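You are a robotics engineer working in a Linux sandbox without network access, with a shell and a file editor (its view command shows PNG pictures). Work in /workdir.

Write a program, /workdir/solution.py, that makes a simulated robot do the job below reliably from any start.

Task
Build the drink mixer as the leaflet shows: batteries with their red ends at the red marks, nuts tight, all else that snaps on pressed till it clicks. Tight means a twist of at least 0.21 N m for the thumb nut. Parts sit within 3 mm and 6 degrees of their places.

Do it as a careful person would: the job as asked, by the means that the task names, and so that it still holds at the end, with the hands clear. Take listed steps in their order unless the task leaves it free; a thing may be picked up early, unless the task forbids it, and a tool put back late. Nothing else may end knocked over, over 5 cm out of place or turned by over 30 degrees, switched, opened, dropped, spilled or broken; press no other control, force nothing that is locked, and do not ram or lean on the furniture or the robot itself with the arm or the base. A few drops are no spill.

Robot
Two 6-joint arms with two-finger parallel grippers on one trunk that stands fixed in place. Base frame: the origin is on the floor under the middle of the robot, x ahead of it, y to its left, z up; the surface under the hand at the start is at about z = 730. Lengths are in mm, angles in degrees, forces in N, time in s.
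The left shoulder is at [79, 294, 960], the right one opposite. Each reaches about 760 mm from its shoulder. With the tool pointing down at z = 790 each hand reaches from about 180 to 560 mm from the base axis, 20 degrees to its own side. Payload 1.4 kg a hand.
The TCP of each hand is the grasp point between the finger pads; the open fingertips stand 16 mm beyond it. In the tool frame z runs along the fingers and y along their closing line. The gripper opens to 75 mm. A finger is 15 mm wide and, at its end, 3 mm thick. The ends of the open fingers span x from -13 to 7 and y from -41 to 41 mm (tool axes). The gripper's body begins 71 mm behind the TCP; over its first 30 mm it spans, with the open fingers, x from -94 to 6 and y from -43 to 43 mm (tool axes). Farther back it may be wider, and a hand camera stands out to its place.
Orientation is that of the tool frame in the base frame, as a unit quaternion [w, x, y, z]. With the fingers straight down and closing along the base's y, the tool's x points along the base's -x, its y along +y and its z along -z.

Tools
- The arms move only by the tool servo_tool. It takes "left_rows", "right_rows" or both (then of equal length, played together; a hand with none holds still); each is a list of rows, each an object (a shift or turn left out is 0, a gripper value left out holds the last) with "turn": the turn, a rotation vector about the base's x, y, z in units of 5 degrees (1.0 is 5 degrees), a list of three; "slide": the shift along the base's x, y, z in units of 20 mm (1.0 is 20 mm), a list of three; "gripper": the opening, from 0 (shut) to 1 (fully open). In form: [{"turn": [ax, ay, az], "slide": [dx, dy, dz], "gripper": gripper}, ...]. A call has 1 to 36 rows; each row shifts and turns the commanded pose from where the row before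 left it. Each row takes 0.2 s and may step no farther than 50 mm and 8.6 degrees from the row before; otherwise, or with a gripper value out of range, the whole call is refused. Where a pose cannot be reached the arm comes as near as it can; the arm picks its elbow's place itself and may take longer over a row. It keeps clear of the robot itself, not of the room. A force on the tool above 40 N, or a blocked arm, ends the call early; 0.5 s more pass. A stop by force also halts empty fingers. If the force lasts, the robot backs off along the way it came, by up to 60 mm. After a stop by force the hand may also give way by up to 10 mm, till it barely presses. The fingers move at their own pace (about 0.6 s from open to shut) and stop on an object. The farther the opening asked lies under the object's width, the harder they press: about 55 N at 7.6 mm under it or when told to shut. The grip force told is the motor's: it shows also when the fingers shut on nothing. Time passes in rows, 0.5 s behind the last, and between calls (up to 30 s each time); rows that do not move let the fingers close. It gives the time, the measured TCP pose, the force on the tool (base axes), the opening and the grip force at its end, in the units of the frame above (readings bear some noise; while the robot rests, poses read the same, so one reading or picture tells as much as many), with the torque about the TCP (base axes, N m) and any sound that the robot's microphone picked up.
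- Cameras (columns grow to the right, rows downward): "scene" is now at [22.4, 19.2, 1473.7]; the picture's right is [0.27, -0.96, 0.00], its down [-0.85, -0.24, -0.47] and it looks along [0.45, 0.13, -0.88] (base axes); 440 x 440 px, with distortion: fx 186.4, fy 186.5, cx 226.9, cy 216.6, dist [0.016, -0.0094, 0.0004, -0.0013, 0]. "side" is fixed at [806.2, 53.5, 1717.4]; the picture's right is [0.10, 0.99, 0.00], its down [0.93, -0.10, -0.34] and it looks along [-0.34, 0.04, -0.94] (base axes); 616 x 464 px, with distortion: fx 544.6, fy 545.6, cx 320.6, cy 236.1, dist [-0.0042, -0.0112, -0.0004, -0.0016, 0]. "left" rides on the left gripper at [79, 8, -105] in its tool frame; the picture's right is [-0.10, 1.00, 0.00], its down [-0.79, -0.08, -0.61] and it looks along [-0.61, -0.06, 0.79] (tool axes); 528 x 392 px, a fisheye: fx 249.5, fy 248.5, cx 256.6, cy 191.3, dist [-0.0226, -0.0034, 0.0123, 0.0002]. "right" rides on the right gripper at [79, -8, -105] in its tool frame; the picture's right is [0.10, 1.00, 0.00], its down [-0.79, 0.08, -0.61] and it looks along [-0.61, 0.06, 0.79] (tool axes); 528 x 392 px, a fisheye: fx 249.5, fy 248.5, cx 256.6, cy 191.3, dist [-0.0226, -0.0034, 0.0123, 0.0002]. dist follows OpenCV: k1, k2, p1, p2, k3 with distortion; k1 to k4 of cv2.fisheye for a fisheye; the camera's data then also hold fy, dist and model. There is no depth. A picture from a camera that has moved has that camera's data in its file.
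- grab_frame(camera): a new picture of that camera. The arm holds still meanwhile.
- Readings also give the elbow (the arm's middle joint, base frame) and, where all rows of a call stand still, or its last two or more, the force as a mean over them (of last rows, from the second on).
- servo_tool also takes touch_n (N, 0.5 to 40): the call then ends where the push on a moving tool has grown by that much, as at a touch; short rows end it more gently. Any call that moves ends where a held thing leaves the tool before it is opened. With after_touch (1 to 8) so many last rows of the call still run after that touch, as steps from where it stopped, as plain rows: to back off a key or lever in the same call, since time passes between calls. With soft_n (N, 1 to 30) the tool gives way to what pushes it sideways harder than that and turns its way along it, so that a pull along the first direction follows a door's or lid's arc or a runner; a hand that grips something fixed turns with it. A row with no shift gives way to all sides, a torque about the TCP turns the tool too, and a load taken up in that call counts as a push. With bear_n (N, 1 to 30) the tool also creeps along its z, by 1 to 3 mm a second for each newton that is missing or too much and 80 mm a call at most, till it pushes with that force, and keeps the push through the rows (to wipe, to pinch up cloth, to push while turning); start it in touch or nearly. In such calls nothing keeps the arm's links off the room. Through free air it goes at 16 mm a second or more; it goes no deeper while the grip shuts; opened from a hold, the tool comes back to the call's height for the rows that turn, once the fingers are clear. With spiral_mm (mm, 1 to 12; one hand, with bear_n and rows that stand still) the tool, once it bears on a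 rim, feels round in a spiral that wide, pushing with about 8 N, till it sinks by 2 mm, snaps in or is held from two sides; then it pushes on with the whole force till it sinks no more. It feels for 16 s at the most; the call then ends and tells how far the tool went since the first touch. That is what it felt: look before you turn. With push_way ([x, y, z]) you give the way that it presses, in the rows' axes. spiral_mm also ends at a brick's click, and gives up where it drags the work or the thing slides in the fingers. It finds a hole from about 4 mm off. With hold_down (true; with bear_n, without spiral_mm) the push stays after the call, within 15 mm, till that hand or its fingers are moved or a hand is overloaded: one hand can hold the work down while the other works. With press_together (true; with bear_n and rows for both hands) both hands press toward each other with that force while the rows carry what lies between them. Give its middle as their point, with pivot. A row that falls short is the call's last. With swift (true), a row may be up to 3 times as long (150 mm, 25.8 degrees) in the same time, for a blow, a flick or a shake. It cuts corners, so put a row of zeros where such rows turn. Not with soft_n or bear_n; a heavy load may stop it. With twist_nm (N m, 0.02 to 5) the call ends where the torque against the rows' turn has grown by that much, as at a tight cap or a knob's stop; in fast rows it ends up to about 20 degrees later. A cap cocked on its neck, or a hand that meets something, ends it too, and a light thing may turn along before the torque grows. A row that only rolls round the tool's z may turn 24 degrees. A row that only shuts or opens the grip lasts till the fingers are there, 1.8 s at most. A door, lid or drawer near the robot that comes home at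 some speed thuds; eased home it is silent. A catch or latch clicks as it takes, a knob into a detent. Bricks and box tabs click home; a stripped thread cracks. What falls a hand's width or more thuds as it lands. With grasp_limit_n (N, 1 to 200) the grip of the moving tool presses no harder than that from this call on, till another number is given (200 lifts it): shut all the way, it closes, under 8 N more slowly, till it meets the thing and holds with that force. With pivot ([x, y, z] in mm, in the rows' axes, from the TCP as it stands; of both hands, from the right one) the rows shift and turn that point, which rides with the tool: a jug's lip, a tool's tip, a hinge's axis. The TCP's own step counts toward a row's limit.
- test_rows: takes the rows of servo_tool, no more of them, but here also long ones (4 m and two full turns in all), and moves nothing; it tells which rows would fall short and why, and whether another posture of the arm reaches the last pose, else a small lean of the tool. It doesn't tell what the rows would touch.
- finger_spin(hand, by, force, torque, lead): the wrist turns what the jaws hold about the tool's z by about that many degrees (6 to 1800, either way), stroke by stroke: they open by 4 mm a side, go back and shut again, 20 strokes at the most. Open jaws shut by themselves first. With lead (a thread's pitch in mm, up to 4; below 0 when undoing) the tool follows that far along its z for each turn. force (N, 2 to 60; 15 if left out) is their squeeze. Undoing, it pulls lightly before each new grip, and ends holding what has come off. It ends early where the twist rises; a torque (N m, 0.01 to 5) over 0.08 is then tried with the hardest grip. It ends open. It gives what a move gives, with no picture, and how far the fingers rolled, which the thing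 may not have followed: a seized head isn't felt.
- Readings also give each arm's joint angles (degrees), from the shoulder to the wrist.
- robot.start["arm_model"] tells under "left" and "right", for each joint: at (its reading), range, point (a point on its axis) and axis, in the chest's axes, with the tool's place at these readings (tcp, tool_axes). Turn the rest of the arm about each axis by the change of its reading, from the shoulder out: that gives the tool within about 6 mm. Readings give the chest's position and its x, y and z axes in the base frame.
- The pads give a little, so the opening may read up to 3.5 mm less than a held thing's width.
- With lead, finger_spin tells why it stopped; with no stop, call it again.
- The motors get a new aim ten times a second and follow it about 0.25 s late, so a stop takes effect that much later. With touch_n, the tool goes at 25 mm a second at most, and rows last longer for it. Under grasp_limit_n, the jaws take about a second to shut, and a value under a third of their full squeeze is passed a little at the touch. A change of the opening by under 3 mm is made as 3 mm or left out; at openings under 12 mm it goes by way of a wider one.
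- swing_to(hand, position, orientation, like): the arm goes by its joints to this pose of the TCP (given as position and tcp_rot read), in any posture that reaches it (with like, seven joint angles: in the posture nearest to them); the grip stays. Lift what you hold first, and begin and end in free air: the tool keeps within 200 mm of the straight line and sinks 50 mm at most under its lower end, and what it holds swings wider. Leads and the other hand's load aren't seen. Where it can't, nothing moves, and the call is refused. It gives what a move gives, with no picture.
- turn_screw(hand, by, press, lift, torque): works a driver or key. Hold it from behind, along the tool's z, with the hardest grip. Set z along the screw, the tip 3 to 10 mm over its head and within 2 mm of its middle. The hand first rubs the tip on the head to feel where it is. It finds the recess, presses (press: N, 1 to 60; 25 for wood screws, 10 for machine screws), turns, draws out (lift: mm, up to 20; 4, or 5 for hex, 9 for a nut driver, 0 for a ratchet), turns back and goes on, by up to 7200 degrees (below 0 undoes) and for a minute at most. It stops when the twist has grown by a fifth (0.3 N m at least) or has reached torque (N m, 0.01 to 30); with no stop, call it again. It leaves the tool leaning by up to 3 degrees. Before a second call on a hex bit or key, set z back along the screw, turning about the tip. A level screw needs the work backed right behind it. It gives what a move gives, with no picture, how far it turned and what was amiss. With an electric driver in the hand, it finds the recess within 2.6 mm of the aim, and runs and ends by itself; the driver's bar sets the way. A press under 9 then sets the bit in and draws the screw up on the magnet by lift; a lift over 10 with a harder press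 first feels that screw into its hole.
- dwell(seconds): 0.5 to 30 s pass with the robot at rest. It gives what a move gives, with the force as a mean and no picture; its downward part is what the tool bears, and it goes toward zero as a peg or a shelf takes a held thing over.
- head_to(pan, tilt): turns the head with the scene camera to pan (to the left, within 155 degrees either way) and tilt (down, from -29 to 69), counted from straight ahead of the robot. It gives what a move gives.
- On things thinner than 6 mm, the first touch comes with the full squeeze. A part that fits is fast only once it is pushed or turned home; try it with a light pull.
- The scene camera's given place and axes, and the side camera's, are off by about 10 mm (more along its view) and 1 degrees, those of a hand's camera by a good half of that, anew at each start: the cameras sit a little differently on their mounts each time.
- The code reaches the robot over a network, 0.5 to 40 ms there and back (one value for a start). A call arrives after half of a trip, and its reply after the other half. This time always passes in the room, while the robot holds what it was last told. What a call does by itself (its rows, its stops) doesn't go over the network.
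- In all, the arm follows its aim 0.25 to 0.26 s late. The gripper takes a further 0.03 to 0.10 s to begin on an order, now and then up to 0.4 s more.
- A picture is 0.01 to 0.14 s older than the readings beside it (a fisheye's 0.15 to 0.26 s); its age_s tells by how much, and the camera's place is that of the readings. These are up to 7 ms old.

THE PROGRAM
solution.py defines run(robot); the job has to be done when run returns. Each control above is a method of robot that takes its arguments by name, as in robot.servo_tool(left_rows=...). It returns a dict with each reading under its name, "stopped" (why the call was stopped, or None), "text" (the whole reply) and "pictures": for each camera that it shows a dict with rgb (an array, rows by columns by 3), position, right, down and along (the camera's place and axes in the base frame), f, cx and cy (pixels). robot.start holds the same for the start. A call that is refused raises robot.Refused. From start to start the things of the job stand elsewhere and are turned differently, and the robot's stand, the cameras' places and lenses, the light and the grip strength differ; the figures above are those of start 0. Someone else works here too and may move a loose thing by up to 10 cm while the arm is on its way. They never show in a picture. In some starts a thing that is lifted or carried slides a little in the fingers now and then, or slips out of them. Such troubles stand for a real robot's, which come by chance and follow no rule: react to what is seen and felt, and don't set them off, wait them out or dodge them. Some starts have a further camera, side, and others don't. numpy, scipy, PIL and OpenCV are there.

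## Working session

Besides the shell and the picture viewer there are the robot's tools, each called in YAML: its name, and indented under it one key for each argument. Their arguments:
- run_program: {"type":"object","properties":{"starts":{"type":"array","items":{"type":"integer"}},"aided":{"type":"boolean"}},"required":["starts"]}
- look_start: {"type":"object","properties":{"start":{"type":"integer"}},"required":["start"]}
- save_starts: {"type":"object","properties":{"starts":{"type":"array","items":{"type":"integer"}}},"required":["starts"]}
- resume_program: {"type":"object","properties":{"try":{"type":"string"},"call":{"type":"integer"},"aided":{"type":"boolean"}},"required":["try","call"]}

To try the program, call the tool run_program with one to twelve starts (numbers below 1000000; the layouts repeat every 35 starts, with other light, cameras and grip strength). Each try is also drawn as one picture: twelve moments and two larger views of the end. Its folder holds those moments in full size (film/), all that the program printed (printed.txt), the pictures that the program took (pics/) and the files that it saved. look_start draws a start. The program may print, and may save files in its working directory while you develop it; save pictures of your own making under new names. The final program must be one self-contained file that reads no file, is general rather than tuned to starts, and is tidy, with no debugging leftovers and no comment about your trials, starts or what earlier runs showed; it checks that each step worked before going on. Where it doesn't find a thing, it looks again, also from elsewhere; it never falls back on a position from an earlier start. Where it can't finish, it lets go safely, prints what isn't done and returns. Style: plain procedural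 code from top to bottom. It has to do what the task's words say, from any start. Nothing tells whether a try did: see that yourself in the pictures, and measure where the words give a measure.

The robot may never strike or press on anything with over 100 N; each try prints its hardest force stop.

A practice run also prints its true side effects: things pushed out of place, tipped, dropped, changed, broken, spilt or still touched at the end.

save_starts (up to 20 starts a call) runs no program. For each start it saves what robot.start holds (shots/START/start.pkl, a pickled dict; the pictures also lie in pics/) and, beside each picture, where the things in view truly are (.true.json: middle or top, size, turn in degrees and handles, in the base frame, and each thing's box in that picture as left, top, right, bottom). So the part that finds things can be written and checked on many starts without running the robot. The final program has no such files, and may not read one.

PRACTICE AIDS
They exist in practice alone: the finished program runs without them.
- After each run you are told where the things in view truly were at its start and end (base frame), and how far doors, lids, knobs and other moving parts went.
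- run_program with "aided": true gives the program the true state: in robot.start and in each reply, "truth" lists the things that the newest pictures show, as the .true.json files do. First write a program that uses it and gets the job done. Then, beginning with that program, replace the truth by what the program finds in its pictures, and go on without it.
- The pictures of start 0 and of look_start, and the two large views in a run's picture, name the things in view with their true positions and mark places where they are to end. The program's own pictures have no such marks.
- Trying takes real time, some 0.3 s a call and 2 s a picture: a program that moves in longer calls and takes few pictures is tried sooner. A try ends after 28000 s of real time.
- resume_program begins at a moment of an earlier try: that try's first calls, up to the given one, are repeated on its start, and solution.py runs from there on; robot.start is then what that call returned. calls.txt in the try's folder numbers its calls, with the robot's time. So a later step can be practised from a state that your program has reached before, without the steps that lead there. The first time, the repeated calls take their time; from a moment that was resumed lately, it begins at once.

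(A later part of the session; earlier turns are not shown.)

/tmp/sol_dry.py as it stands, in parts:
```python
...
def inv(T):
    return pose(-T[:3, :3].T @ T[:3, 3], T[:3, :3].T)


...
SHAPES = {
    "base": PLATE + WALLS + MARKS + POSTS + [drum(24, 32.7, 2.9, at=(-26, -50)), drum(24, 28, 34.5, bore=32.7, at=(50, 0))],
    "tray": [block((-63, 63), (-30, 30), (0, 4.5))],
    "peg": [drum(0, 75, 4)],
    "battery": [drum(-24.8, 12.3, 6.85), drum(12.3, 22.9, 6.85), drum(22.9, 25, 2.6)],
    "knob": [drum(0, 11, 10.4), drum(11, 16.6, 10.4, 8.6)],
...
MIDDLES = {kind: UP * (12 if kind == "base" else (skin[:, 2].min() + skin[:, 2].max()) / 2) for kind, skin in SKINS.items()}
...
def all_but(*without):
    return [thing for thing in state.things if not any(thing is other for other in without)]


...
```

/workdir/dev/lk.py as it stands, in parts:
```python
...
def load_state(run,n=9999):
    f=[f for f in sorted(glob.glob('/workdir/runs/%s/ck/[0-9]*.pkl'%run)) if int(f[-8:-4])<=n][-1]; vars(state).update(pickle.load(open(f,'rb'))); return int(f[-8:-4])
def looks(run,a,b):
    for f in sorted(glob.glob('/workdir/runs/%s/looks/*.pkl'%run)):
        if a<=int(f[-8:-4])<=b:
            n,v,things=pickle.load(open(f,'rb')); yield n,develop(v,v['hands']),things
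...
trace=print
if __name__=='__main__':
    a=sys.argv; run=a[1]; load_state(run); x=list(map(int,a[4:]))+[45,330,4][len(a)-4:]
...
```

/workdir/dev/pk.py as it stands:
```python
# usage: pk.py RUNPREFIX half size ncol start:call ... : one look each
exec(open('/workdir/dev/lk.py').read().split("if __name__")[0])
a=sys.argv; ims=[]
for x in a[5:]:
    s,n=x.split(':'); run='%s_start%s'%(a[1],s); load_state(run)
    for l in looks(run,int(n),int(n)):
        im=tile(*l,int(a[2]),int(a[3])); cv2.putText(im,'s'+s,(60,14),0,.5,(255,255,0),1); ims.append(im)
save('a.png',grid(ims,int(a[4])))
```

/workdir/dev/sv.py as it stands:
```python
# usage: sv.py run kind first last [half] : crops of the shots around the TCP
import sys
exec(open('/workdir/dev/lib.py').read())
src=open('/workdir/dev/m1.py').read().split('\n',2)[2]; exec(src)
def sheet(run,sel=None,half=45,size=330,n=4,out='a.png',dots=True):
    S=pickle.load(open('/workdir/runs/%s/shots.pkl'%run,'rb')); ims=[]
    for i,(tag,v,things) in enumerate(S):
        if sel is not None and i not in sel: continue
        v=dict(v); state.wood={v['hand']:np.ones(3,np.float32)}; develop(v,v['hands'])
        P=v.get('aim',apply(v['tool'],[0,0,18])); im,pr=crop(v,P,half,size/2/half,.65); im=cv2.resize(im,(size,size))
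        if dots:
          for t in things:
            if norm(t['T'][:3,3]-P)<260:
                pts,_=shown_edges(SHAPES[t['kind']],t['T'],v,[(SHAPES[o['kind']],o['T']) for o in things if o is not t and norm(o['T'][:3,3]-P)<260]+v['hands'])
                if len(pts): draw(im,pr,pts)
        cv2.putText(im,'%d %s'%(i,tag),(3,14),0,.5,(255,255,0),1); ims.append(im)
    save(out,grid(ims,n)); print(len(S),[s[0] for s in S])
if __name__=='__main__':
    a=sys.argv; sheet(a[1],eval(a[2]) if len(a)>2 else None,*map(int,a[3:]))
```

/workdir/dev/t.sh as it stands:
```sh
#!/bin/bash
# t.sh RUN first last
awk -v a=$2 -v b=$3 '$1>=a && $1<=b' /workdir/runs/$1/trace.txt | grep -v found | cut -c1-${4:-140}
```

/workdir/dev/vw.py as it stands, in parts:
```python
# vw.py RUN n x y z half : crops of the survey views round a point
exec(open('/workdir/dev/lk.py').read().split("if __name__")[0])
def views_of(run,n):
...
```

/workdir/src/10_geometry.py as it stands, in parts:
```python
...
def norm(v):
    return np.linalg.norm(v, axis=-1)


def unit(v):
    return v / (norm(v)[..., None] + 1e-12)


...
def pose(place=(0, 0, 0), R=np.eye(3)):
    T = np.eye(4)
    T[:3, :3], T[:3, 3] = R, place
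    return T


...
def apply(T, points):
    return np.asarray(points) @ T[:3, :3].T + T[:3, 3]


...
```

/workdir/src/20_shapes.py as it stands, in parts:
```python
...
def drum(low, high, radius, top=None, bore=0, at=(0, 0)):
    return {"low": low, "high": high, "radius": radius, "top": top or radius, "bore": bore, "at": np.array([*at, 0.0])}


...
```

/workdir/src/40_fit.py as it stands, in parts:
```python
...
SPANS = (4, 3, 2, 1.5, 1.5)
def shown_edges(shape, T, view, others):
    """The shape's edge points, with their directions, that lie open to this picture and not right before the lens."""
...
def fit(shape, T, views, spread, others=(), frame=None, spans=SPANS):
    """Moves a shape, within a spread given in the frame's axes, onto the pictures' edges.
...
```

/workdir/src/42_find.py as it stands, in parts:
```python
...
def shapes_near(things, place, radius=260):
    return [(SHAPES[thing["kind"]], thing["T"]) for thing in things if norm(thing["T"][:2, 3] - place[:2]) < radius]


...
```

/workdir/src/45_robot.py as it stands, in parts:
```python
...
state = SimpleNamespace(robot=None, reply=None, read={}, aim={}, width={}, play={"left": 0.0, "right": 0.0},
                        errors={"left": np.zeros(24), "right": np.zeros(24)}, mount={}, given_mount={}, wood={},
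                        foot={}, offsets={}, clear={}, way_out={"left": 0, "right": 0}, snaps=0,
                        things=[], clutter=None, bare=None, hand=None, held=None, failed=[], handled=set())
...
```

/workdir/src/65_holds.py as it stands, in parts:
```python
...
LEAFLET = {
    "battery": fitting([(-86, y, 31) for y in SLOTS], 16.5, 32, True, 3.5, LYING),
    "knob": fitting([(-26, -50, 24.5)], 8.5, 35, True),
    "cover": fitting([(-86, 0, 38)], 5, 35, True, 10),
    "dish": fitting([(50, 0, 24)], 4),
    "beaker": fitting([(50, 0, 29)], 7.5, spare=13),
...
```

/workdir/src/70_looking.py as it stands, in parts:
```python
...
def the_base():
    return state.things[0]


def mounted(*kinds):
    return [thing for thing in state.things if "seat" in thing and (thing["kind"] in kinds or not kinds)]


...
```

```bash
cd /workdir && ls runs/043_start283 | head -20; python3 dev/pk.py 043 90 420 3 283:841 283:900 282:941 282:1022; dev/t.sh 043_start283 841 900 120; dev/t.sh 043_start282 941 1022 120
```

```text
calls.txt
ck
film
film.png
looks
pics
printed.txt
servo.txt
solution.py
trace.txt
841   base [-0.5  0.9 -0. ] [0.4 0.1 0.1] m 0.61
841   SITS sleeve [0.5 0.1 0.1] [ 0.1 -0.   0. ] m 0.63 c 0.66
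841 CK 1117s cpu 176s
841 JOB sleeve [ 465.3 -400.6] [104.   0.] ('right', 19) tilt 35 330 345 merit 43
848   fit sleeve [-1.3  0.4  0.1] [ 0.  -0.1  0.1] m 0.70 c 0.84 v 1
853   fit sleeve [-0.1  0.4  0.2] [ 0.  -0.   0.1] m 0.60 c 0.80 v 2
856   fit sleeve [-0.5  0.3  0.6] [ 0. -0.  0.] m 0.59 c 0.71 v 3
861   shut sleeve [ 1.2 -1.   0.9] [ 0.3  0.3 -0.2] w 16.8
862   in hand [ 2.3 -1.7  0.3] [-0.5 -0.6 -0. ] m 0.51
865   in hand [-1.  -0.1  1.4] [-0.1  0.6  0. ] m 0.65 0.52 0.39 0.38
867   in hand [-0.1 -0.2  0.1] [-0.1  0.  -0. ] m 0.67 0.59 0.39 0.40
867   base [-0.1 -0.4 -0.1] [ 0.  -0.   0.1] m 0.62
870   in hand [-0.  -0.1  0. ] [-0.1  0.   0. ] m 0.64 0.57 0.41 0.39
870   base [ 0.1 -0.4  0.1] [ 0.  -0.1 -0. ] m 0.63
882   touch (0, 0) -9.8 [ -0.3  -0.4 136.2] [ 0.3 -0.1 -0.2] F[2.4 0.9 0.9]
895   down 1.5 [-0.4 -1.5  1.6] [-0.3 -0.1 -0.1] F[-0.3 -0.7  2.4]
900   base [ 0.1 -0.4  0.2] [ 0.  -0.1  0.1] m 0.55
900   SITS sleeve [ 0.7 -0.4  0.6] [ 0.2  0.2 -0. ] m 0.64 c 0.68
900 CK 1166s cpu 183s
900 JOB bridge [ 386.3 -261.4] [50.  0.] ('right', 5) tilt 10 0 0 merit 52
941   base [0.9 2.8 0.2] [0.1 0.1 0.2] m 0.63
941   SITS sleeve [0.3 0.3 0.5] [ 0.2  0.2 -0. ] m 0.50 c 0.72
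941 CK 1239s cpu 210s
941 JOB sleeve [ 477.1 -334.2] [-4.  0.] ('right', 20) tilt 42 15 90 merit 39
946   fit sleeve [ 0.6 -0.4  0. ] [ 0.2  0.1 -0.6] m 0.68 c 0.87 v 1
952   fit sleeve [ 1.2  0.5 -0.7] [ 0.1 -0.  -0.4] m 0.61 c 0.78 v 2
960   fit sleeve [ 0.6 -0.1 -0.5] [-0.1  0.1  0.3] m 0.71 c 0.86 v 3
961   shut sleeve [ 0.2 -0.1  0.5] [-0.   0.1 -0.2] w 16.6
962   in hand [ 0.2 -1.5  0.2] [-0.7  0.   0. ] m 0.72
964   in hand [-0.2 -0.1  0.1] [-0.1  0.1  0. ] m 0.81 0.78 0.38 0.37
967   in hand [ 0.1  0.2 -0. ] [ 0.1 -0.   0. ] m 0.80 0.52 0.40 0.37
967   base [ 5.  -7.7 -1.3] [-1.1 -1.6 -1.3] m 0.59
972   in hand [0.  0.1 0. ] [0. 0. 0.] m 0.80 0.53 0.41 0.40
972   base [-1.9  2.9  0.9] [ 0.3 -0.1  0.8] m 0.59
980   touch (0, 0) -7.4 [  0.3   0.4 138.6] [-0.1  0.2 -0.2] F[-0.9 -0.6 -1.5]
1010   down 13.6 [-1.5  0.3 13.6] [-0.   0.3  0. ] F[1.7 0.9 2.2]
1011   pushed [-2.6 -4.2  0.3] [-1.2  0.2  0.5] F[3.1 2.9 2.1]
1022   base [-2.5  2.5  0.8] [0.3 1.3 0.4] m 0.56
1022   SITS sleeve [-0.2 -0.1  0.4] [-0.1  0.2 -0. ] m 0.67 c 0.77
1022 CK 1310s cpu 216s
1022 JOB bridge [ 262.  -159.6] [50.  0.] ('right', 2) tilt 20 180 0 merit 46
```

View /workdir/v/a.png

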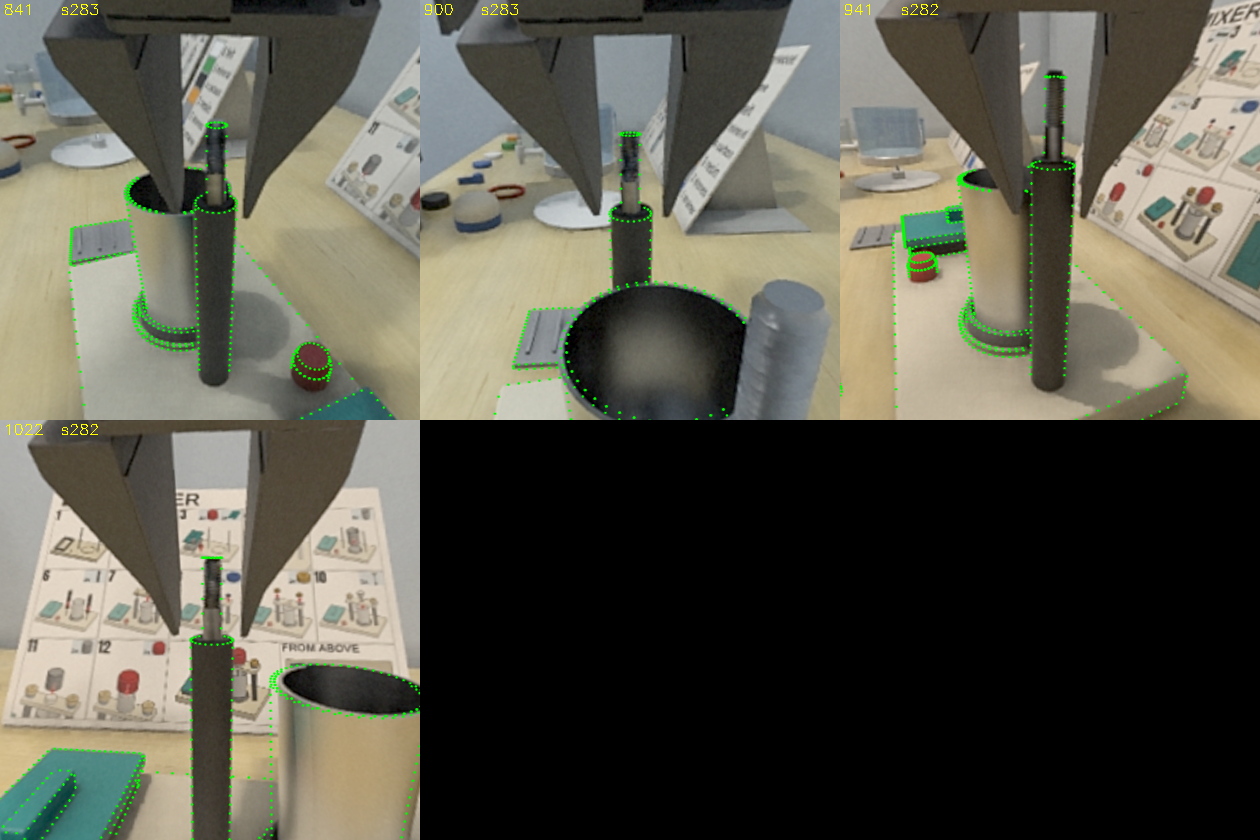

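```bash
cd /workdir && sed -n 1,135p src/60_paths.py
```

```text
# ---------------------------------------------------------------- keeping clear
# The room is a map of heights. Each margin has its own copy, widened and raised by that much.

CELL, MAP_CORNER, MAP_SIZE = 2.0, np.array([-40.0, -800.0]), (520, 800)
MARGINS = (0, 2, 4, 7, 10, 15, 22)
TIP = surface(finger(1, 0)[:1], 4)
FINGER = surface(finger(1, 0)[1:], 7)
FINGER = FINGER[FINGER[:, 2] < -6]
HAND_BODY = np.vstack([surface(PALM[:1] + CAMERA, 8), surface(PALM[1:], 12)])
MOTOR = surface(WRIST_MOTOR, 9)
SIGHT = np.linspace([79, 0, -105], [12, 0, -8], 40)
BALL = surface([drum(-20, 20, 36)], 22)
LOADS = {kind: surface(shape, 7) for kind, shape in SHAPES.items()}


def cells(points):
    index = ((points[..., :2] - MAP_CORNER) / CELL).astype(int)
    return index[..., 0].clip(0, MAP_SIZE[0] - 1), index[..., 1].clip(0, MAP_SIZE[1] - 1)


def disc(radius):
    steps = np.arange(-int(radius), int(radius) + 1)
    return (np.hypot(steps[:, None], steps) <= radius + 0.01).astype(np.uint8)


def robot_heights():
    """The robot's own beam and shoulders; the arms keep off them by their readings, so these errors are added."""
    x, y = MAP_CORNER[:, None, None] + CELL * np.indices(MAP_SIZE)
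    reads = [(hand, pose([260, side, 780], pointing(0, 0))) for hand in SIDE for side in (0, 250 * SIDE[hand])]
    off = np.max([apply(true_flange(hand, T, state.errors[hand], 0), [0, 0, -80]) - apply(T, [0, 0, -80]) for hand, T in reads], 0)
    beam = (860 + off[2]) * ((x < 164 + off[0]) & (np.abs(y) < 430))
    return np.maximum(beam, 1030 * (np.hypot(x - 60, np.abs(y) - 300) < 55)).astype(np.float32)


def map_clutter(views):
    """The heights of all that is not a known thing, and where the table top is bare.
    Space is free where pictures look through it at the table or at a known thing, or where only known things hide it."""
    x, y = (corner + 2 * CELL * (np.arange(size // 2) + 0.5) for corner, size in zip(MAP_CORNER, MAP_SIZE))
    sights = []
    for view in views:
        wood = cv2.erode(is_wood(view).astype(np.uint8), np.ones((2, 2)))
        sight = np.where(np.isfinite(view["depth"]), view["depth"] + 4, np.where(wood, 1e4, -1))
        sights.append(sight.astype(np.float32) * view["field"] * view["clear"])
    heights = np.full((len(x), len(y)), TABLE + 280, np.float32)
    for z in TABLE + np.array([160, 130, 100, 80, 60, 45, 32, 22, 14, 7, 0]):
        sight, away = np.swapaxes([laid_out(view, sight, x, y, z) for view, sight in zip(views, sights)], 0, 1)
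        heights[((sight > away).sum(0) >= 2) | ((sight > 0).sum(0) >= 3 + 1.5 * (sight < 0).sum(0))] = z
    heights = cv2.resize(ndimage.median_filter(heights, 3), MAP_SIZE[::-1], interpolation=cv2.INTER_NEAREST)
    for thing in state.things:
        heights[footprint(thing, 2)] = TABLE
    bare = cv2.morphologyEx((heights == TABLE).astype(np.uint8), cv2.MORPH_OPEN, disc(4))
    edge = ndimage.median_filter(bare.argmax(0), 151).clip(None, 170)
    heights[np.arange(MAP_SIZE[0])[:, None] < edge + 3] = TABLE
    heights[(heights < TABLE + 25) & (cv2.dilate(robot_heights(), disc(12)) > 0)] = TABLE
    return np.maximum(heights, robot_heights()), (bare > 0) & (np.arange(MAP_SIZE[0])[:, None] > edge)


def footprint(thing, margin, T=None):
    covered = np.zeros(MAP_SIZE, np.uint8)
    i, j = cells(apply(thing["T"] if T is None else T, LOADS[thing["kind"]]))
    cv2.fillConvexPoly(covered, cv2.convexHull(np.c_[j, i]), 1)
    return cv2.dilate(covered, disc(margin / CELL)) > 0


def all_but(*without):
    return [thing for thing in state.things if not any(thing is other for other in without)]


def grounded(kind, T):
    """This pose, raised if the part would reach into the table."""
    return raised(T, max(0, TABLE + 0.3 - apply(T, LOADS[kind])[:, 2].min()) if kind != "base" else 0)


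def room(*without, also=()):
    """The height maps of all that stands about, save these things."""
    heights = state.clutter.copy()
    for thing in [*all_but(*without), *also]:
        points = apply(thing["T"], SKINS[thing["kind"]])
        np.maximum.at(heights, cells(points), points[:, 2].astype(np.float32))
    return np.array([cv2.dilate(heights, disc(margin / CELL)) + 0.7 * margin for margin in MARGINS])


def joints(hand, T):
    """The true joint angles for a true pose."""
    return inverse(hand, inv(state.foot[hand]) @ T)


def joint_slack(hand, q):
    """How many degrees the joints have left; the elbow is kept from going straight."""
    return min(joint_room(q - state.offsets[hand]), q[2] - state.offsets[hand][2] - 27)


def arm(hand, q):
    """The tool's pose and points along the middle of the arm, from the elbow to the fingers."""
    T, places, axes = forward(hand, q)
    hand_points = apply(T, [(-44, 0, -120), (-60, 0, -75), (-10, 30, -75), (-10, -30, -75), (-10, 0, -20), (80, 0, -105)])
    spine = np.vstack([np.linspace(places[2], places[3], 6), places[4], apply(T, [-44, 0, -205]), places[4] + 60 * SIDE[hand] * axes[4], hand_points])
    return state.foot[hand] @ T, apply(state.foot[hand], spine)


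def margin_of(maps, points):
    i, j = cells(points)
    passed = (points[:, 2] > maps[:, i, j]).all(1)
    return MARGINS[passed.sum() - 1] if passed[0] else -1


def clearances(hand, q, width, maps):
    """How far the fingertips, and how far the rest of the arm, keep from the room."""
    T, spine = arm(hand, q)
    tips, fingers = (apply(T, np.vstack([half + [0, width / 2, 0], half * [1, -1, 1] - [0, width / 2, 0]])) for half in (TIP, FINGER))
    outward, up = unit(spine[8] - spine[6]), unit(spine[5] - spine[6])
    motor = apply(pose(spine[6], np.c_[up, np.cross(outward, up), outward]), MOTOR)
    rest = np.vstack([fingers, apply(T, HAND_BODY), motor, (spine[3:8, None] + BALL).reshape(-1, 3)])
    return margin_of(maps, tips) if tips[:, 2].min() > TABLE else -1, min(margin_of(maps, rest), 2 * (rest[:, 2].min() - TABLE))


def clearance(hand, q, width, maps, load, other):
    """How far the arm, and the points of its load, keep from the room and from the other arm's spine."""
    T, spine = arm(hand, q)
    ends = apply(T, np.vstack([[0, 0, 16]] + ([] if load is None else [load])))
    return min(*clearances(hand, q, width, maps), margin_of(maps, ends), ends[:, 2].min() - TABLE, norm(spine[:, None] - other).min() - 95)


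def spine_of(hand):
    return arm(hand, joints(hand, tool(hand)))[1]


def swing(hand, first, last):
    """Joint angles on the straight way between two postures, about 15 mm of the hand's travel apart."""
    return np.linspace(first, last, math.ceil(norm((last - first) * [9, 8, 7, 4, 3, 2]) / 15) + 2)


def route(hand, goal, maps, width, load):
    """Postures that lead to the goal well clear of everything, or None."""
    start, other = tool(hand), spine_of(OTHER[hand])
```

```bash
cd /workdir && cat > dev/bk.py <<'E'
# bk.py RUN : the beaker's offset in later looks
exec(open('/workdir/dev/lk.py').read().split("if __name__")[0])
for run in sys.argv[1:]:
    load_state(run); out=[]
    for n,view,things in looks(run,0,9999):
        state.things=things; b=mounted('beaker')
        if not b: continue
        b=b[0]; T=b['T']; others=shapes_near(all_but(b),T[:3,3])
        k=len(shown_edges(SHAPES['beaker'],T,view,[*others,*view['hands']])[0])
        if k<60 or norm(view['T'][:3,3]-T[:3,3])>280: continue
        frame=pose(apply(T,MIDDLES['beaker']))
        F,m=fit(SHAPES['beaker'],T,[view],[2,2,.3,.3,.3,2],others,frame,spans=(6,)+tuple(SPANS))
        B=the_base()['T']; o=apply(inv(B)@F,MIDDLES['beaker'])-[50,0,74]; out.append('%s%d(%.1f,%.1f)'%(mounted() and sorted(mounted(),key=lambda t:list(LEAFLET).index(t['kind']))[-1]['kind'][:2],len(mounted())-8,o[0],o[1]))
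    print(run[-12:],' '.join(out))
E
python3 dev/bk.py $(cd runs; ls -d 04[23]_start*) | cut -c1-260
```

```text
042_start276 be0(-0.8,0.3) sl1(-3.2,0.9) sl2(-0.4,-0.3) sl2(-2.4,1.6) sl2(-2.6,0.3) sl2(-1.9,-0.1) sl2(-1.8,-0.0) sl2(-3.3,1.2) br3(-2.2,-0.6) nu6(-1.5,0.1) nu7(-1.0,-0.4) nu7(-1.7,0.5) nu7(-1.1,0.1) nu7(-1.6,0.5)
042_start277 be0(0.1,-0.8) sl1(-2.3,-1.0) sl2(1.9,-1.6) nu6(0.2,-0.6) nu6(0.1,-0.6) nu6(0.4,-2.6) nu6(0.0,-2.5) nu7(0.3,-2.5) wh8(0.4,-2.8)
042_start278 be0(-0.4,-0.0) sl1(-2.8,0.8) sl2(-0.5,0.4) ri4(-0.1,-0.5) ri4(-0.3,-0.1) ri5(-0.1,-0.4) ri5(0.4,1.9) nu6(0.1,-0.1) nu6(-0.2,-0.1) nu6(-0.2,-0.0) nu6(0.7,-1.3) nu7(0.9,-0.4) nu7(0.2,0.0) nu7(0.8,-0.4) nu7(-0.2,0.1) nu7(-0.3,0.2) nu7(-5.6,-1.8) nu7(
042_start279 be0(0.7,0.8) sl1(-1.0,1.4) sl2(0.5,-1.0) br3(1.4,-0.5) ri4(1.3,-0.6) nu7(-0.8,2.0) nu7(-0.0,2.4) nu7(-0.6,1.2) nu7(-0.5,1.3) wh8(0.7,0.6) wh8(0.6,-0.6) mo9(0.6,-0.3) mo9(0.3,0.5)
042_start281 be0(0.7,-1.2) sl1(-0.9,-0.3) sl2(0.9,-0.9) br3(-0.7,0.8) ri4(2.6,-2.7) ri4(1.5,-0.7) ri4(0.4,0.5) ri4(0.7,-1.6) ri4(0.8,-1.6) ri5(0.8,-1.6) wh8(1.1,-0.9) wh8(0.9,-1.1)
042_start287 be0(-0.4,0.5) sl1(1.5,0.4) sl2(-2.8,-0.1) br3(-1.5,-1.7) br3(-0.3,-1.0) ri5(-0.2,0.3) nu6(-2.8,-3.2) nu6(-3.4,-2.7) nu7(1.2,0.9) nu7(1.5,1.0) nu7(1.1,1.7) nu7(1.2,1.6)
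042_start288 be0(-0.6,0.4) sl1(-3.5,0.8) sl2(0.0,0.0) sl2(-0.9,0.8) ri4(1.0,0.4) nu6(-0.9,0.3) nu6(-0.8,0.2) nu6(-0.7,0.3) nu7(0.3,-0.9) nu7(0.3,-0.7) nu7(0.1,-0.8) nu7(0.4,-0.7) nu7(0.1,-0.6) wh8(-0.1,-0.5) wh8(0.0,-0.9) mo9(-0.1,-0.7) ca10(-1.1,-0.7)
042_start294 be0(0.2,-1.5) sl1(1.0,-0.5) sl2(0.0,-1.3) sl2(0.9,-1.6) br3(-0.4,-1.9) br3(-0.0,-3.1) ri4(0.1,-2.8) ri5(-0.2,-2.5) nu6(-0.2,-2.7) nu6(-0.1,-2.6) nu7(-0.4,-2.7) nu7(-0.4,-1.2) nu7(-0.5,-1.2) nu7(-0.6,-1.2) nu7(-0.2,-1.2) nu7(1.0,0.7) nu7(1.1,1.3) w
042_start308 be0(-0.1,-1.5) sl1(-2.7,-0.9) sl2(0.4,-1.5) br3(-0.2,-1.2) ri4(-0.6,-1.2) ri4(0.2,-5.2) ri4(0.9,-5.3) ri4(0.2,-3.4) ri4(0.0,-3.6) ri4(-0.4,-3.2) ri4(-0.3,-1.1) ri5(-0.4,-1.0) nu7(-0.4,-1.6) nu7(-0.5,-1.5) nu7(-0.4,-1.6) wh8(0.1,-1.4) wh8(-0.2,-2.4
043_start282 be0(0.7,-0.2) sl1(-1.8,0.9) sl2(3.4,0.4) br3(3.5,-0.8) br3(3.6,-0.8) ri4(3.6,-0.8) ri4(3.4,-0.5) ri5(3.1,-0.7) ri5(3.3,-1.1) ri5(3.4,-1.0) nu6(3.3,-1.0) nu6(1.8,2.3) nu6(2.9,-0.5) nu6(3.3,0.2) nu7(2.9,-0.7) wh8(3.1,0.5) wh8(2.8,-0.9) wh8(2.9,-1.0)
043_start283 be0(-0.7,0.3) sl1(-0.8,0.4) sl2(-1.7,0.9) nu6(-3.1,1.7) nu7(-3.1,1.9) nu7(-3.1,1.7) nu7(-3.4,0.8) nu7(-3.0,1.6)
043_start284 
043_start285 be0(0.5,-1.3) sl1(-1.3,-0.9) sl2(1.7,-1.4) ri5(1.0,1.1) nu6(0.7,-1.9) nu6(0.7,-1.9) nu7(0.5,-1.7) wh8(0.3,-1.6)
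043_start286 be0(-0.1,0.3) sl1(-2.7,0.5) sl2(0.3,-0.7) ri4(-0.0,-1.1) ri4(-0.2,-1.0) ri5(-0.1,-1.1) wh8(-1.1,0.1)
043_start289 be0(-1.0,-1.4) sl1(-0.5,-1.9) sl2(-2.7,-0.8) br3(-0.2,-1.9) ri4(-0.4,-1.7) ri4(0.2,-1.8) ri4(0.3,-1.8) ri5(0.2,-2.0) nu7(-1.7,-0.4) wh8(0.0,-2.4) wh8(-0.1,-2.4) mo9(-0.3,-2.0) ca10(-0.5,-1.4)
043_start290 be0(1.0,-0.1) sl1(-1.6,0.4) sl2(2.7,-1.2) br3(1.1,-0.3) br3(1.1,-0.3) ri4(1.2,-0.5) ri4(0.6,-0.1) ri5(0.8,-0.1) ri5(0.6,2.0) ri5(0.4,1.6) nu6(0.3,0.0) nu6(0.3,0.1) nu6(0.5,-0.0) nu6(0.5,-0.1) nu7(1.2,-1.2) nu7(1.2,-1.1) nu7(1.1,-1.1) nu7(1.2,-1.2)
043_start291 be0(1.2,0.1) sl1(0.3,1.0) sl2(2.9,0.4) br3(1.8,-0.8) br3(1.2,0.8) br3(-1.0,1.7) ri4(-0.6,-1.6) ri4(1.3,-0.9) nu6(3.6,-0.3) nu6(3.4,-0.4) nu7(2.5,-0.5) nu7(2.4,-0.4) nu7(2.4,-0.4) nu7(2.4,-0.6) nu7(2.4,-0.4) wh8(3.6,-0.4) wh8(3.5,-0.4) mo9(2.7,-0.7
043_start292 be0(-1.0,-0.3) sl1(-2.0,0.1) sl2(1.0,-0.3) ri4(0.4,-0.9) ri4(0.6,-0.4) ri5(0.7,-0.0) nu6(0.3,-0.8) nu6(0.1,-0.8) nu7(0.2,-0.7) wh8(0.9,-0.5) mo9(0.8,-0.6)
```

```bash
cd /workdir && sed -n 1,60p src/20_shapes.py | head -70; cat > dev/bk2.py <<'E'
exec(open('/workdir/dev/lk.py').read().split("if __name__")[0])
data=[]
for run in sys.argv[1:]:
    load_state(run); vs=[]
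    for n,view,things in looks(run,0,9999):
        state.things=things; b=mounted('beaker')
        if not b or len(mounted('sleeve'))<2: continue
        b=b[0]; T=b['T']; others=shapes_near(all_but(b),T[:3,3])
        k=len(shown_edges(SHAPES['beaker'],T,view,[*others,*view['hands']])[0])
        if k<90 or norm(view['T'][:3,3]-T[:3,3])>260: continue
        vs.append((view,T,others,the_base()['T']))
    if len(vs)>2: data.append(vs[::max(1,len(vs)//6)])
print(len(data),sum(map(len,data)))
for h,r,r0 in ((90,29.3,25.3),(91,29.3,25.3),(92,29.3,25.3),(90,28.9,25),(91,28.9,25),(92,28.9,25),(91,28.6,24.7),(91,29.3,24.7),(91,28.9,25.5)):
    shape=[drum(1,h,r0,r),drum(h-.1,h,r-1.6)]; res=[];ms=[];al=[]
    for vs in data:
        o=[];d=[]
        for view,T,others,B in vs:
            F,m=fit(shape,T,[view],[2,2,.1,.1,.1,2],others,pose(apply(T,MIDDLES['beaker'])),spans=(6,)+tuple(SPANS)); ms.append(m)
            o.append(apply(inv(B)@F,MIDDLES['beaker'])[:2]-[50,0]); d.append(unit(apply(inv(B),view['T'][:3,3])[:2]-[50,0]))
        o=np.array(o); d=np.array(d); res+=list(norm(o-o.mean(0))); al.append((o-o.mean(0),d-d.mean(0)))
    O=np.vstack([a[0] for a in al]); D=np.vstack([a[1] for a in al])
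    print(h,r,r0,'rms %.2f'%np.sqrt(np.mean(np.square(res))),'m %.3f'%np.mean(ms),'toward camera %.2f'%((O*D).sum()/(D*D).sum()),flush=True)
E
python3 dev/bk2.py $(cd runs; ls -d 04[23]_start*)
```

```text
# ---------------------------------------------------------------- shapes
# A shape is a list of pieces: upright drums, which may taper and have a bore, and convex blocks.

def drum(low, high, radius, top=None, bore=0, at=(0, 0)):
    return {"low": low, "high": high, "radius": radius, "top": top or radius, "bore": bore, "at": np.array([*at, 0.0])}


def hull(corners):
    corners = np.array(corners, float)
    return {"corners": corners, "planes": np.unique(ConvexHull(corners).equations.round(5), axis=0)}


def block(xs, ys, zs):
    return hull([(x, y, z) for x in xs for y in ys for z in zs])


def circle(radius, z, count):
    angles = 2 * np.pi * (np.arange(count) + 0.5) / count
    return np.c_[radius * np.cos(angles), radius * np.sin(angles), np.full(count, z)]


def line(start, end, spacing):
    """Points along a straight edge, clear of its ends, each with the edge's direction."""
    count = int(np.clip(norm(end - start) / spacing, 2, 24))
    return np.c_[start + np.outer((np.arange(count) + 0.7) / (count + 0.4), end - start), np.tile(unit(end - start), (count, 1))]


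def edges(shape, eye):
    """Points and directions along the rims, flanks and edges that a shape may show to this eye."""
    found = []
    for piece in shape:
        if "planes" in piece:
            found += [line(piece["corners"][k], piece["corners"][k + bit], 4) for k in range(8) for bit in (1, 2, 4) if not k & bit]
            continue
        for radius, z in ((piece["radius"], piece["low"]), (piece["top"], piece["high"]), (piece["bore"], piece["high"])):
            if radius > 3:
                rim = circle(radius, z, int(12 + radius * 1.3))
                found.append(np.c_[rim + piece["at"], unit(np.cross(UP, rim))])
        toward, slope = eye - piece["at"], (piece["top"] - piece["radius"]) / (piece["high"] - piece["low"])
        opening = (piece["radius"] + slope * (toward[2] - piece["low"])) / (norm(toward[:2]) + 1e-6)
        if abs(opening) < 0.9 and piece["high"] - piece["low"] > 3:
            for angle in math.atan2(toward[1], toward[0]) + np.array([-1, 1]) * math.acos(opening):
                out = np.array([math.cos(angle), math.sin(angle), 0])
                found.append(line(piece["at"] + out * piece["radius"] + UP * piece["low"],
                                  piece["at"] + out * piece["top"] + UP * piece["high"], 2.5))
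    return np.vstack(found)


def hides(shape, points, eye, grown):
    """Which of these points the shape, grown by so much, hides from the eye."""
    hidden, way = np.zeros(len(points), bool), eye - points + 1e-7
    for piece in shape:
        if "planes" in piece:
            normals = piece["planes"][:, :3]
            rate = way @ normals.T
            crossing = (grown - piece["planes"][:, 3] - points @ normals.T) / rate
            hidden |= np.where(rate < 0, crossing, 0).max(1).clip(0) < np.where(rate > 0, crossing, 1).min(1).clip(None, 1)
            continue
        p = points - piece["at"]
        first, last = np.sort((np.array([[piece["low"] - grown], [piece["high"] + grown]]) - p[:, 2]) / way[:, 2], 0).clip(0, 1)
12 54
90 29.3 25.3 rms 1.14 m 0.490 toward camera -0.59
91 29.3 25.3 rms 1.24 m 0.493 toward camera 0.38
92 29.3 25.3 rms 1.28 m 0.473 toward camera 1.31
90 28.9 25 rms 1.17 m 0.475 toward camera -0.21
91 28.9 25 rms 1.31 m 0.497 toward camera 0.86
92 28.9 25 rms 1.28 m 0.482 toward camera 1.65
91 28.6 24.7 rms 1.55 m 0.485 toward camera 1.12
91 29.3 24.7 rms 1.29 m 0.496 toward camera 0.56
91 28.9 25.5 rms 1.25 m 0.481 toward camera 0.75
```

```bash
cd /workdir && grep -n "cover" runs/043_start284/trace.txt | tail -1; awk '$2=="SITS" && $3=="cover"{on=1} on' runs/043_start284/trace.txt | grep -v "found [^d]" | cut -c1-170; head -3 runs/043_start284/trace.txt;  grep "found dish" runs/043_start284/trace.txt
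```

```text
272:1014 found cover
834   SITS cover [-0.4 -0.   0.6] [ 0.3 -0.6 -0.2] m 0.49 0.49 c 0.97
834 CK 1156s cpu 230s
834 RAKE dish [766.2 328.4] left tilt 52 [-89.9  -3.6   0. ] ease 67
841   fit dish [ 8.3  3.9 -0.1] [0. 0. 0.] m 0.12 c 0.28 v 1
841 TROUBLE the dish is not where it was @ fit_next move_away rake refit
896 found dish 0.55@765,328,731 0.00@456,-91,751
896 CK 1265s cpu 264s
896 MOVE dish [765.7 328.3] to [370. 175.] ('left', 18) tilt 52 ease 21
901   fit dish [ 1.9 -9.3  0.4] [-0.  0. -0.] m 0.01 c 0.00 v 1
901 TROUBLE the dish is not where it was @ fit_next relocate pick grasp refit
955 found dish 0.58@765,328,731 0.00@457,-90,751
955 CK 1368s cpu 299s
955 MOVE dish [765.3 328.5] to [370. 175.] ('left', 8) tilt 52 ease 21
960   fit dish [10.4  2.6 -1.4] [-0. -0. -0.] m 0.35 c 0.50 v 1
962    ! stopped in row 3 (left hand): the force on the tool passed its limit at 40 N (the readings are from after the stop); the commanded pose is now the measured one
962   held back [23.1  4.2 30.4] [ 0.3 -3.5  0.4] [3.9, 0.1, 0.5]
962 TROUBLE the hand is held back @ fit_next relocate pick grasp settle
1014 found dish 0.59@766,328,730 0.00@456,-91,751
1014 CK 1477s cpu 346s
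1014 MOVE dish [766.8 328.6] to [370. 175.] ('left', 18) tilt 52 ease 21
1019   fit dish [-4.7  7.3  0.1] [0. 0. 0.] m 0.01 c -0.00 v 1
1019 TROUBLE the dish is not where it was @ fit_next relocate pick grasp refit
1019 END 1500s cpu 357s
54 found base 0.46@580,37,730 0.07@668,-29,729
54 found tray 0.45@519,227,729 0.28@521,-162,735
54 found cover 0.61@553,327,730 0.03@367,208,730
54 found dish 0.55@767,328,730 0.29@350,448,731
143 found dish 0.57@766,328,731
896 found dish 0.55@765,328,731 0.00@456,-91,751
955 found dish 0.58@765,328,731 0.00@457,-90,751
1014 found dish 0.59@766,328,730 0.00@456,-91,751
```

View /workdir/runs/043_start284/film.png

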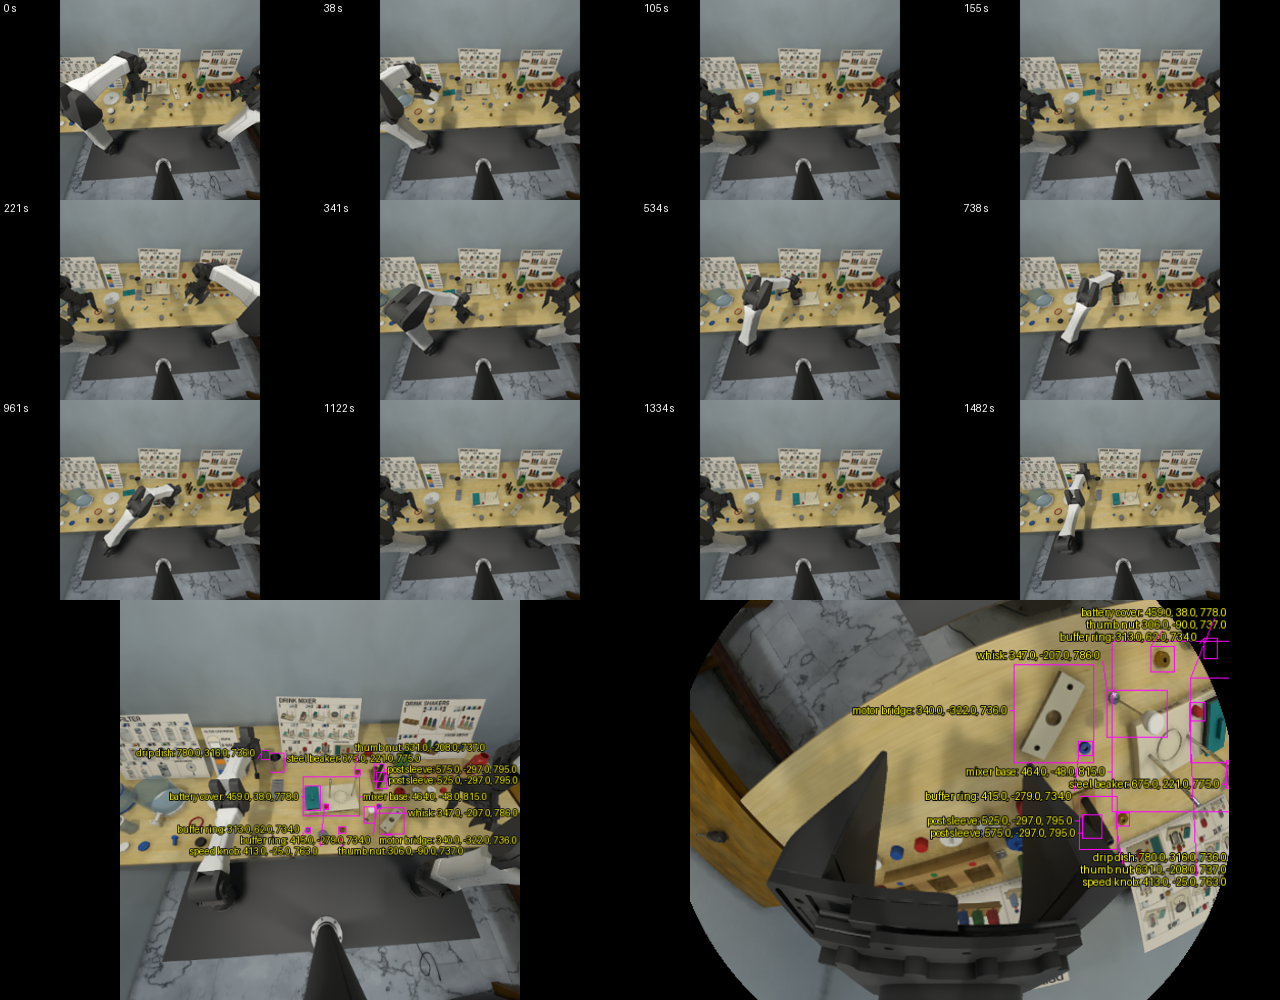

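```bash
cd /workdir && python3 dev/pk.py 043 110 420 2 284:841 284:901 284:960 284:1019; awk '($1>=836 && $1<=842)||($1>=897 && $1<=902)||($1>=956 && $1<=963)' runs/043_start284/servo.txt | cut -c1-170
```

```text
836 l 2 [ 1.7 -0.3  0.6] [-0.1 -0.4  0.1] -> [455.7  23.2 824. ] [32.7 58.9  0.  51.4 64.6 92.4 36.4] [ 3.3 -2.7  0.3] 20.9 1057.0
837 l 2 [0 0 0] [0 0 0] -> [454.5  23.7 822.1] [32.7 58.9  0.  51.8 64.5 92.4 36.4] [ 2.  -0.7  0.7] 0.0 1058.2
838 l 2 [-1.2  0.5 -1.9] [ 0.2  0.2 -0.1] -> [453.8  24.2 820.8] [32.7 59.   0.  52.1 64.4 92.4 36.4] [ 1.5 -0.9 -0.1] 0.0 1059.2
839 l 2 [-0.7  0.5 -1.3] [0.1 0.1 0. ] -> [452.7  25.  819.2] [32.7 59.   0.  52.4 64.3 92.4 36.4] [ 1.6 -1.3  0.8] 0.0 1060.1
840 l 22 [309.1 284.7 -20.9] [  3.  -51.3   2.6] -> [761.5 308.8 800.8] [-0.3 77.3  0.  37.4  8.7 92.2  1.1] [-2.2 -0.6  0.1] 0.0 1065.3
842 r 2 [-1.9  0.1  0.4] [-0.1  0.1 -0.4] -> [ 230.7 -436.1  986.1] [-36.   -3.7   0.  106.5  75.7  91.2  -8.3] [ 0.3 -0.1  0. ] 17.8 1066.3
897 r 12 [-171.5 -100.     9.1] [-3.4 13.  49.6] -> [ 233.4 -434.9  978.7] [-35.8  -2.4   0.  107.2  74.8  90.6  -8. ] [ 1.4 -0.3  0.5] 74.6 1192.4
898 l 2 [0 0 0] [0 0 0] -> [243.4 436.6 977.7] [-33.8  -2.9   0.  107.5  72.2  92.9  -3.7] [0.8 0.2 0.2] 16.0 1193.8
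899 l 36 [ 370.6 -262.7   -2.4] [  1.9 -37.3 -24.7] -> [610.9 173.9 977.8] [ 15.2  40.6   0.   57.   42.3 102.7  18.2] [-0.6 -1.  -0.5] 16.0 1207.2
900 l 15 [ 152.   164.7 -162.4] [  4.8 -14.5   9.6] -> [766.7 337.3 819.6] [ -0.6  80.2   0.   27.8  15.1 102.5   8.7] [-9.   0.3  0.5] 16.0 1210.7
902 l 36 [-437.5   70.8  191.6] [-2.7 40.9  4. ] -> [ 327.7  409.5 1005.1] [-20.3  -1.8   0.  100.2  65.   92.7  -2.6] [-2.6 -1.1 -2.3] 16.0 1219.2
956 r 12 [-171.  -101.     6.7] [-3.5 13.2 49.5] -> [ 234.7 -437.3  975.8] [-36.1  -1.9   0.  107.3  74.1  90.6  -8.2] [ 1.4 -0.7  0. ] 74.6 1334.1
957 l 2 [0 0 0] [0 0 0] -> [242.5 436.  977.2] [-33.6  -3.1   0.  107.9  72.1  93.3  -3.8] [ 0.2 -0.4 -0.9] 15.5 1335.5
958 l 36 [ 520.1 -150.5 -140.7] [  6.6 -53.1 -44.9] -> [759.4 289.6 831.5] [ -1.2  77.9   0.   28.1  19.6  78.5 -10.4] [-10.2  -0.3   0.3] 15.5 1344.0
959 l 2 [  2.4  -0.5 -24.5] [-0. -0.  0.] -> [766.1 287.  818.8] [ -1.   80.1   0.   27.6  16.1  78.6 -10.3] [-0.7 -0.6  0.1] 15.5 1344.9
961 l 3 [  0.8  -2.8 -11.3] [-0.2  0.1 -0.2] -> [761.8 282.3 794.3] [ -0.6  82.4   0.   27.4  15.7  78.8 -10.2] [ 1.4 -0.2 -1.5] 15.5 1346.1
962 l 3 [ 5.2  1.9 13.2] [-0.2 -1.5 -0.1] -> [752.9 283.2 776.1] [ -0.8  82.7   0.   29.4  15.9  78.1 -10.1] [3.9 0.1 0.5] 15.5 1347.3
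963 l 5 [-0.3  0.1 34.8] [ 0.  0. -0.] -> [751.8 283.6 811.7] [ -0.8  78.9   0.   28.9  20.3  78.1 -10.1] [ 2.   0.4 -0.9] 15.5 1348.8
```

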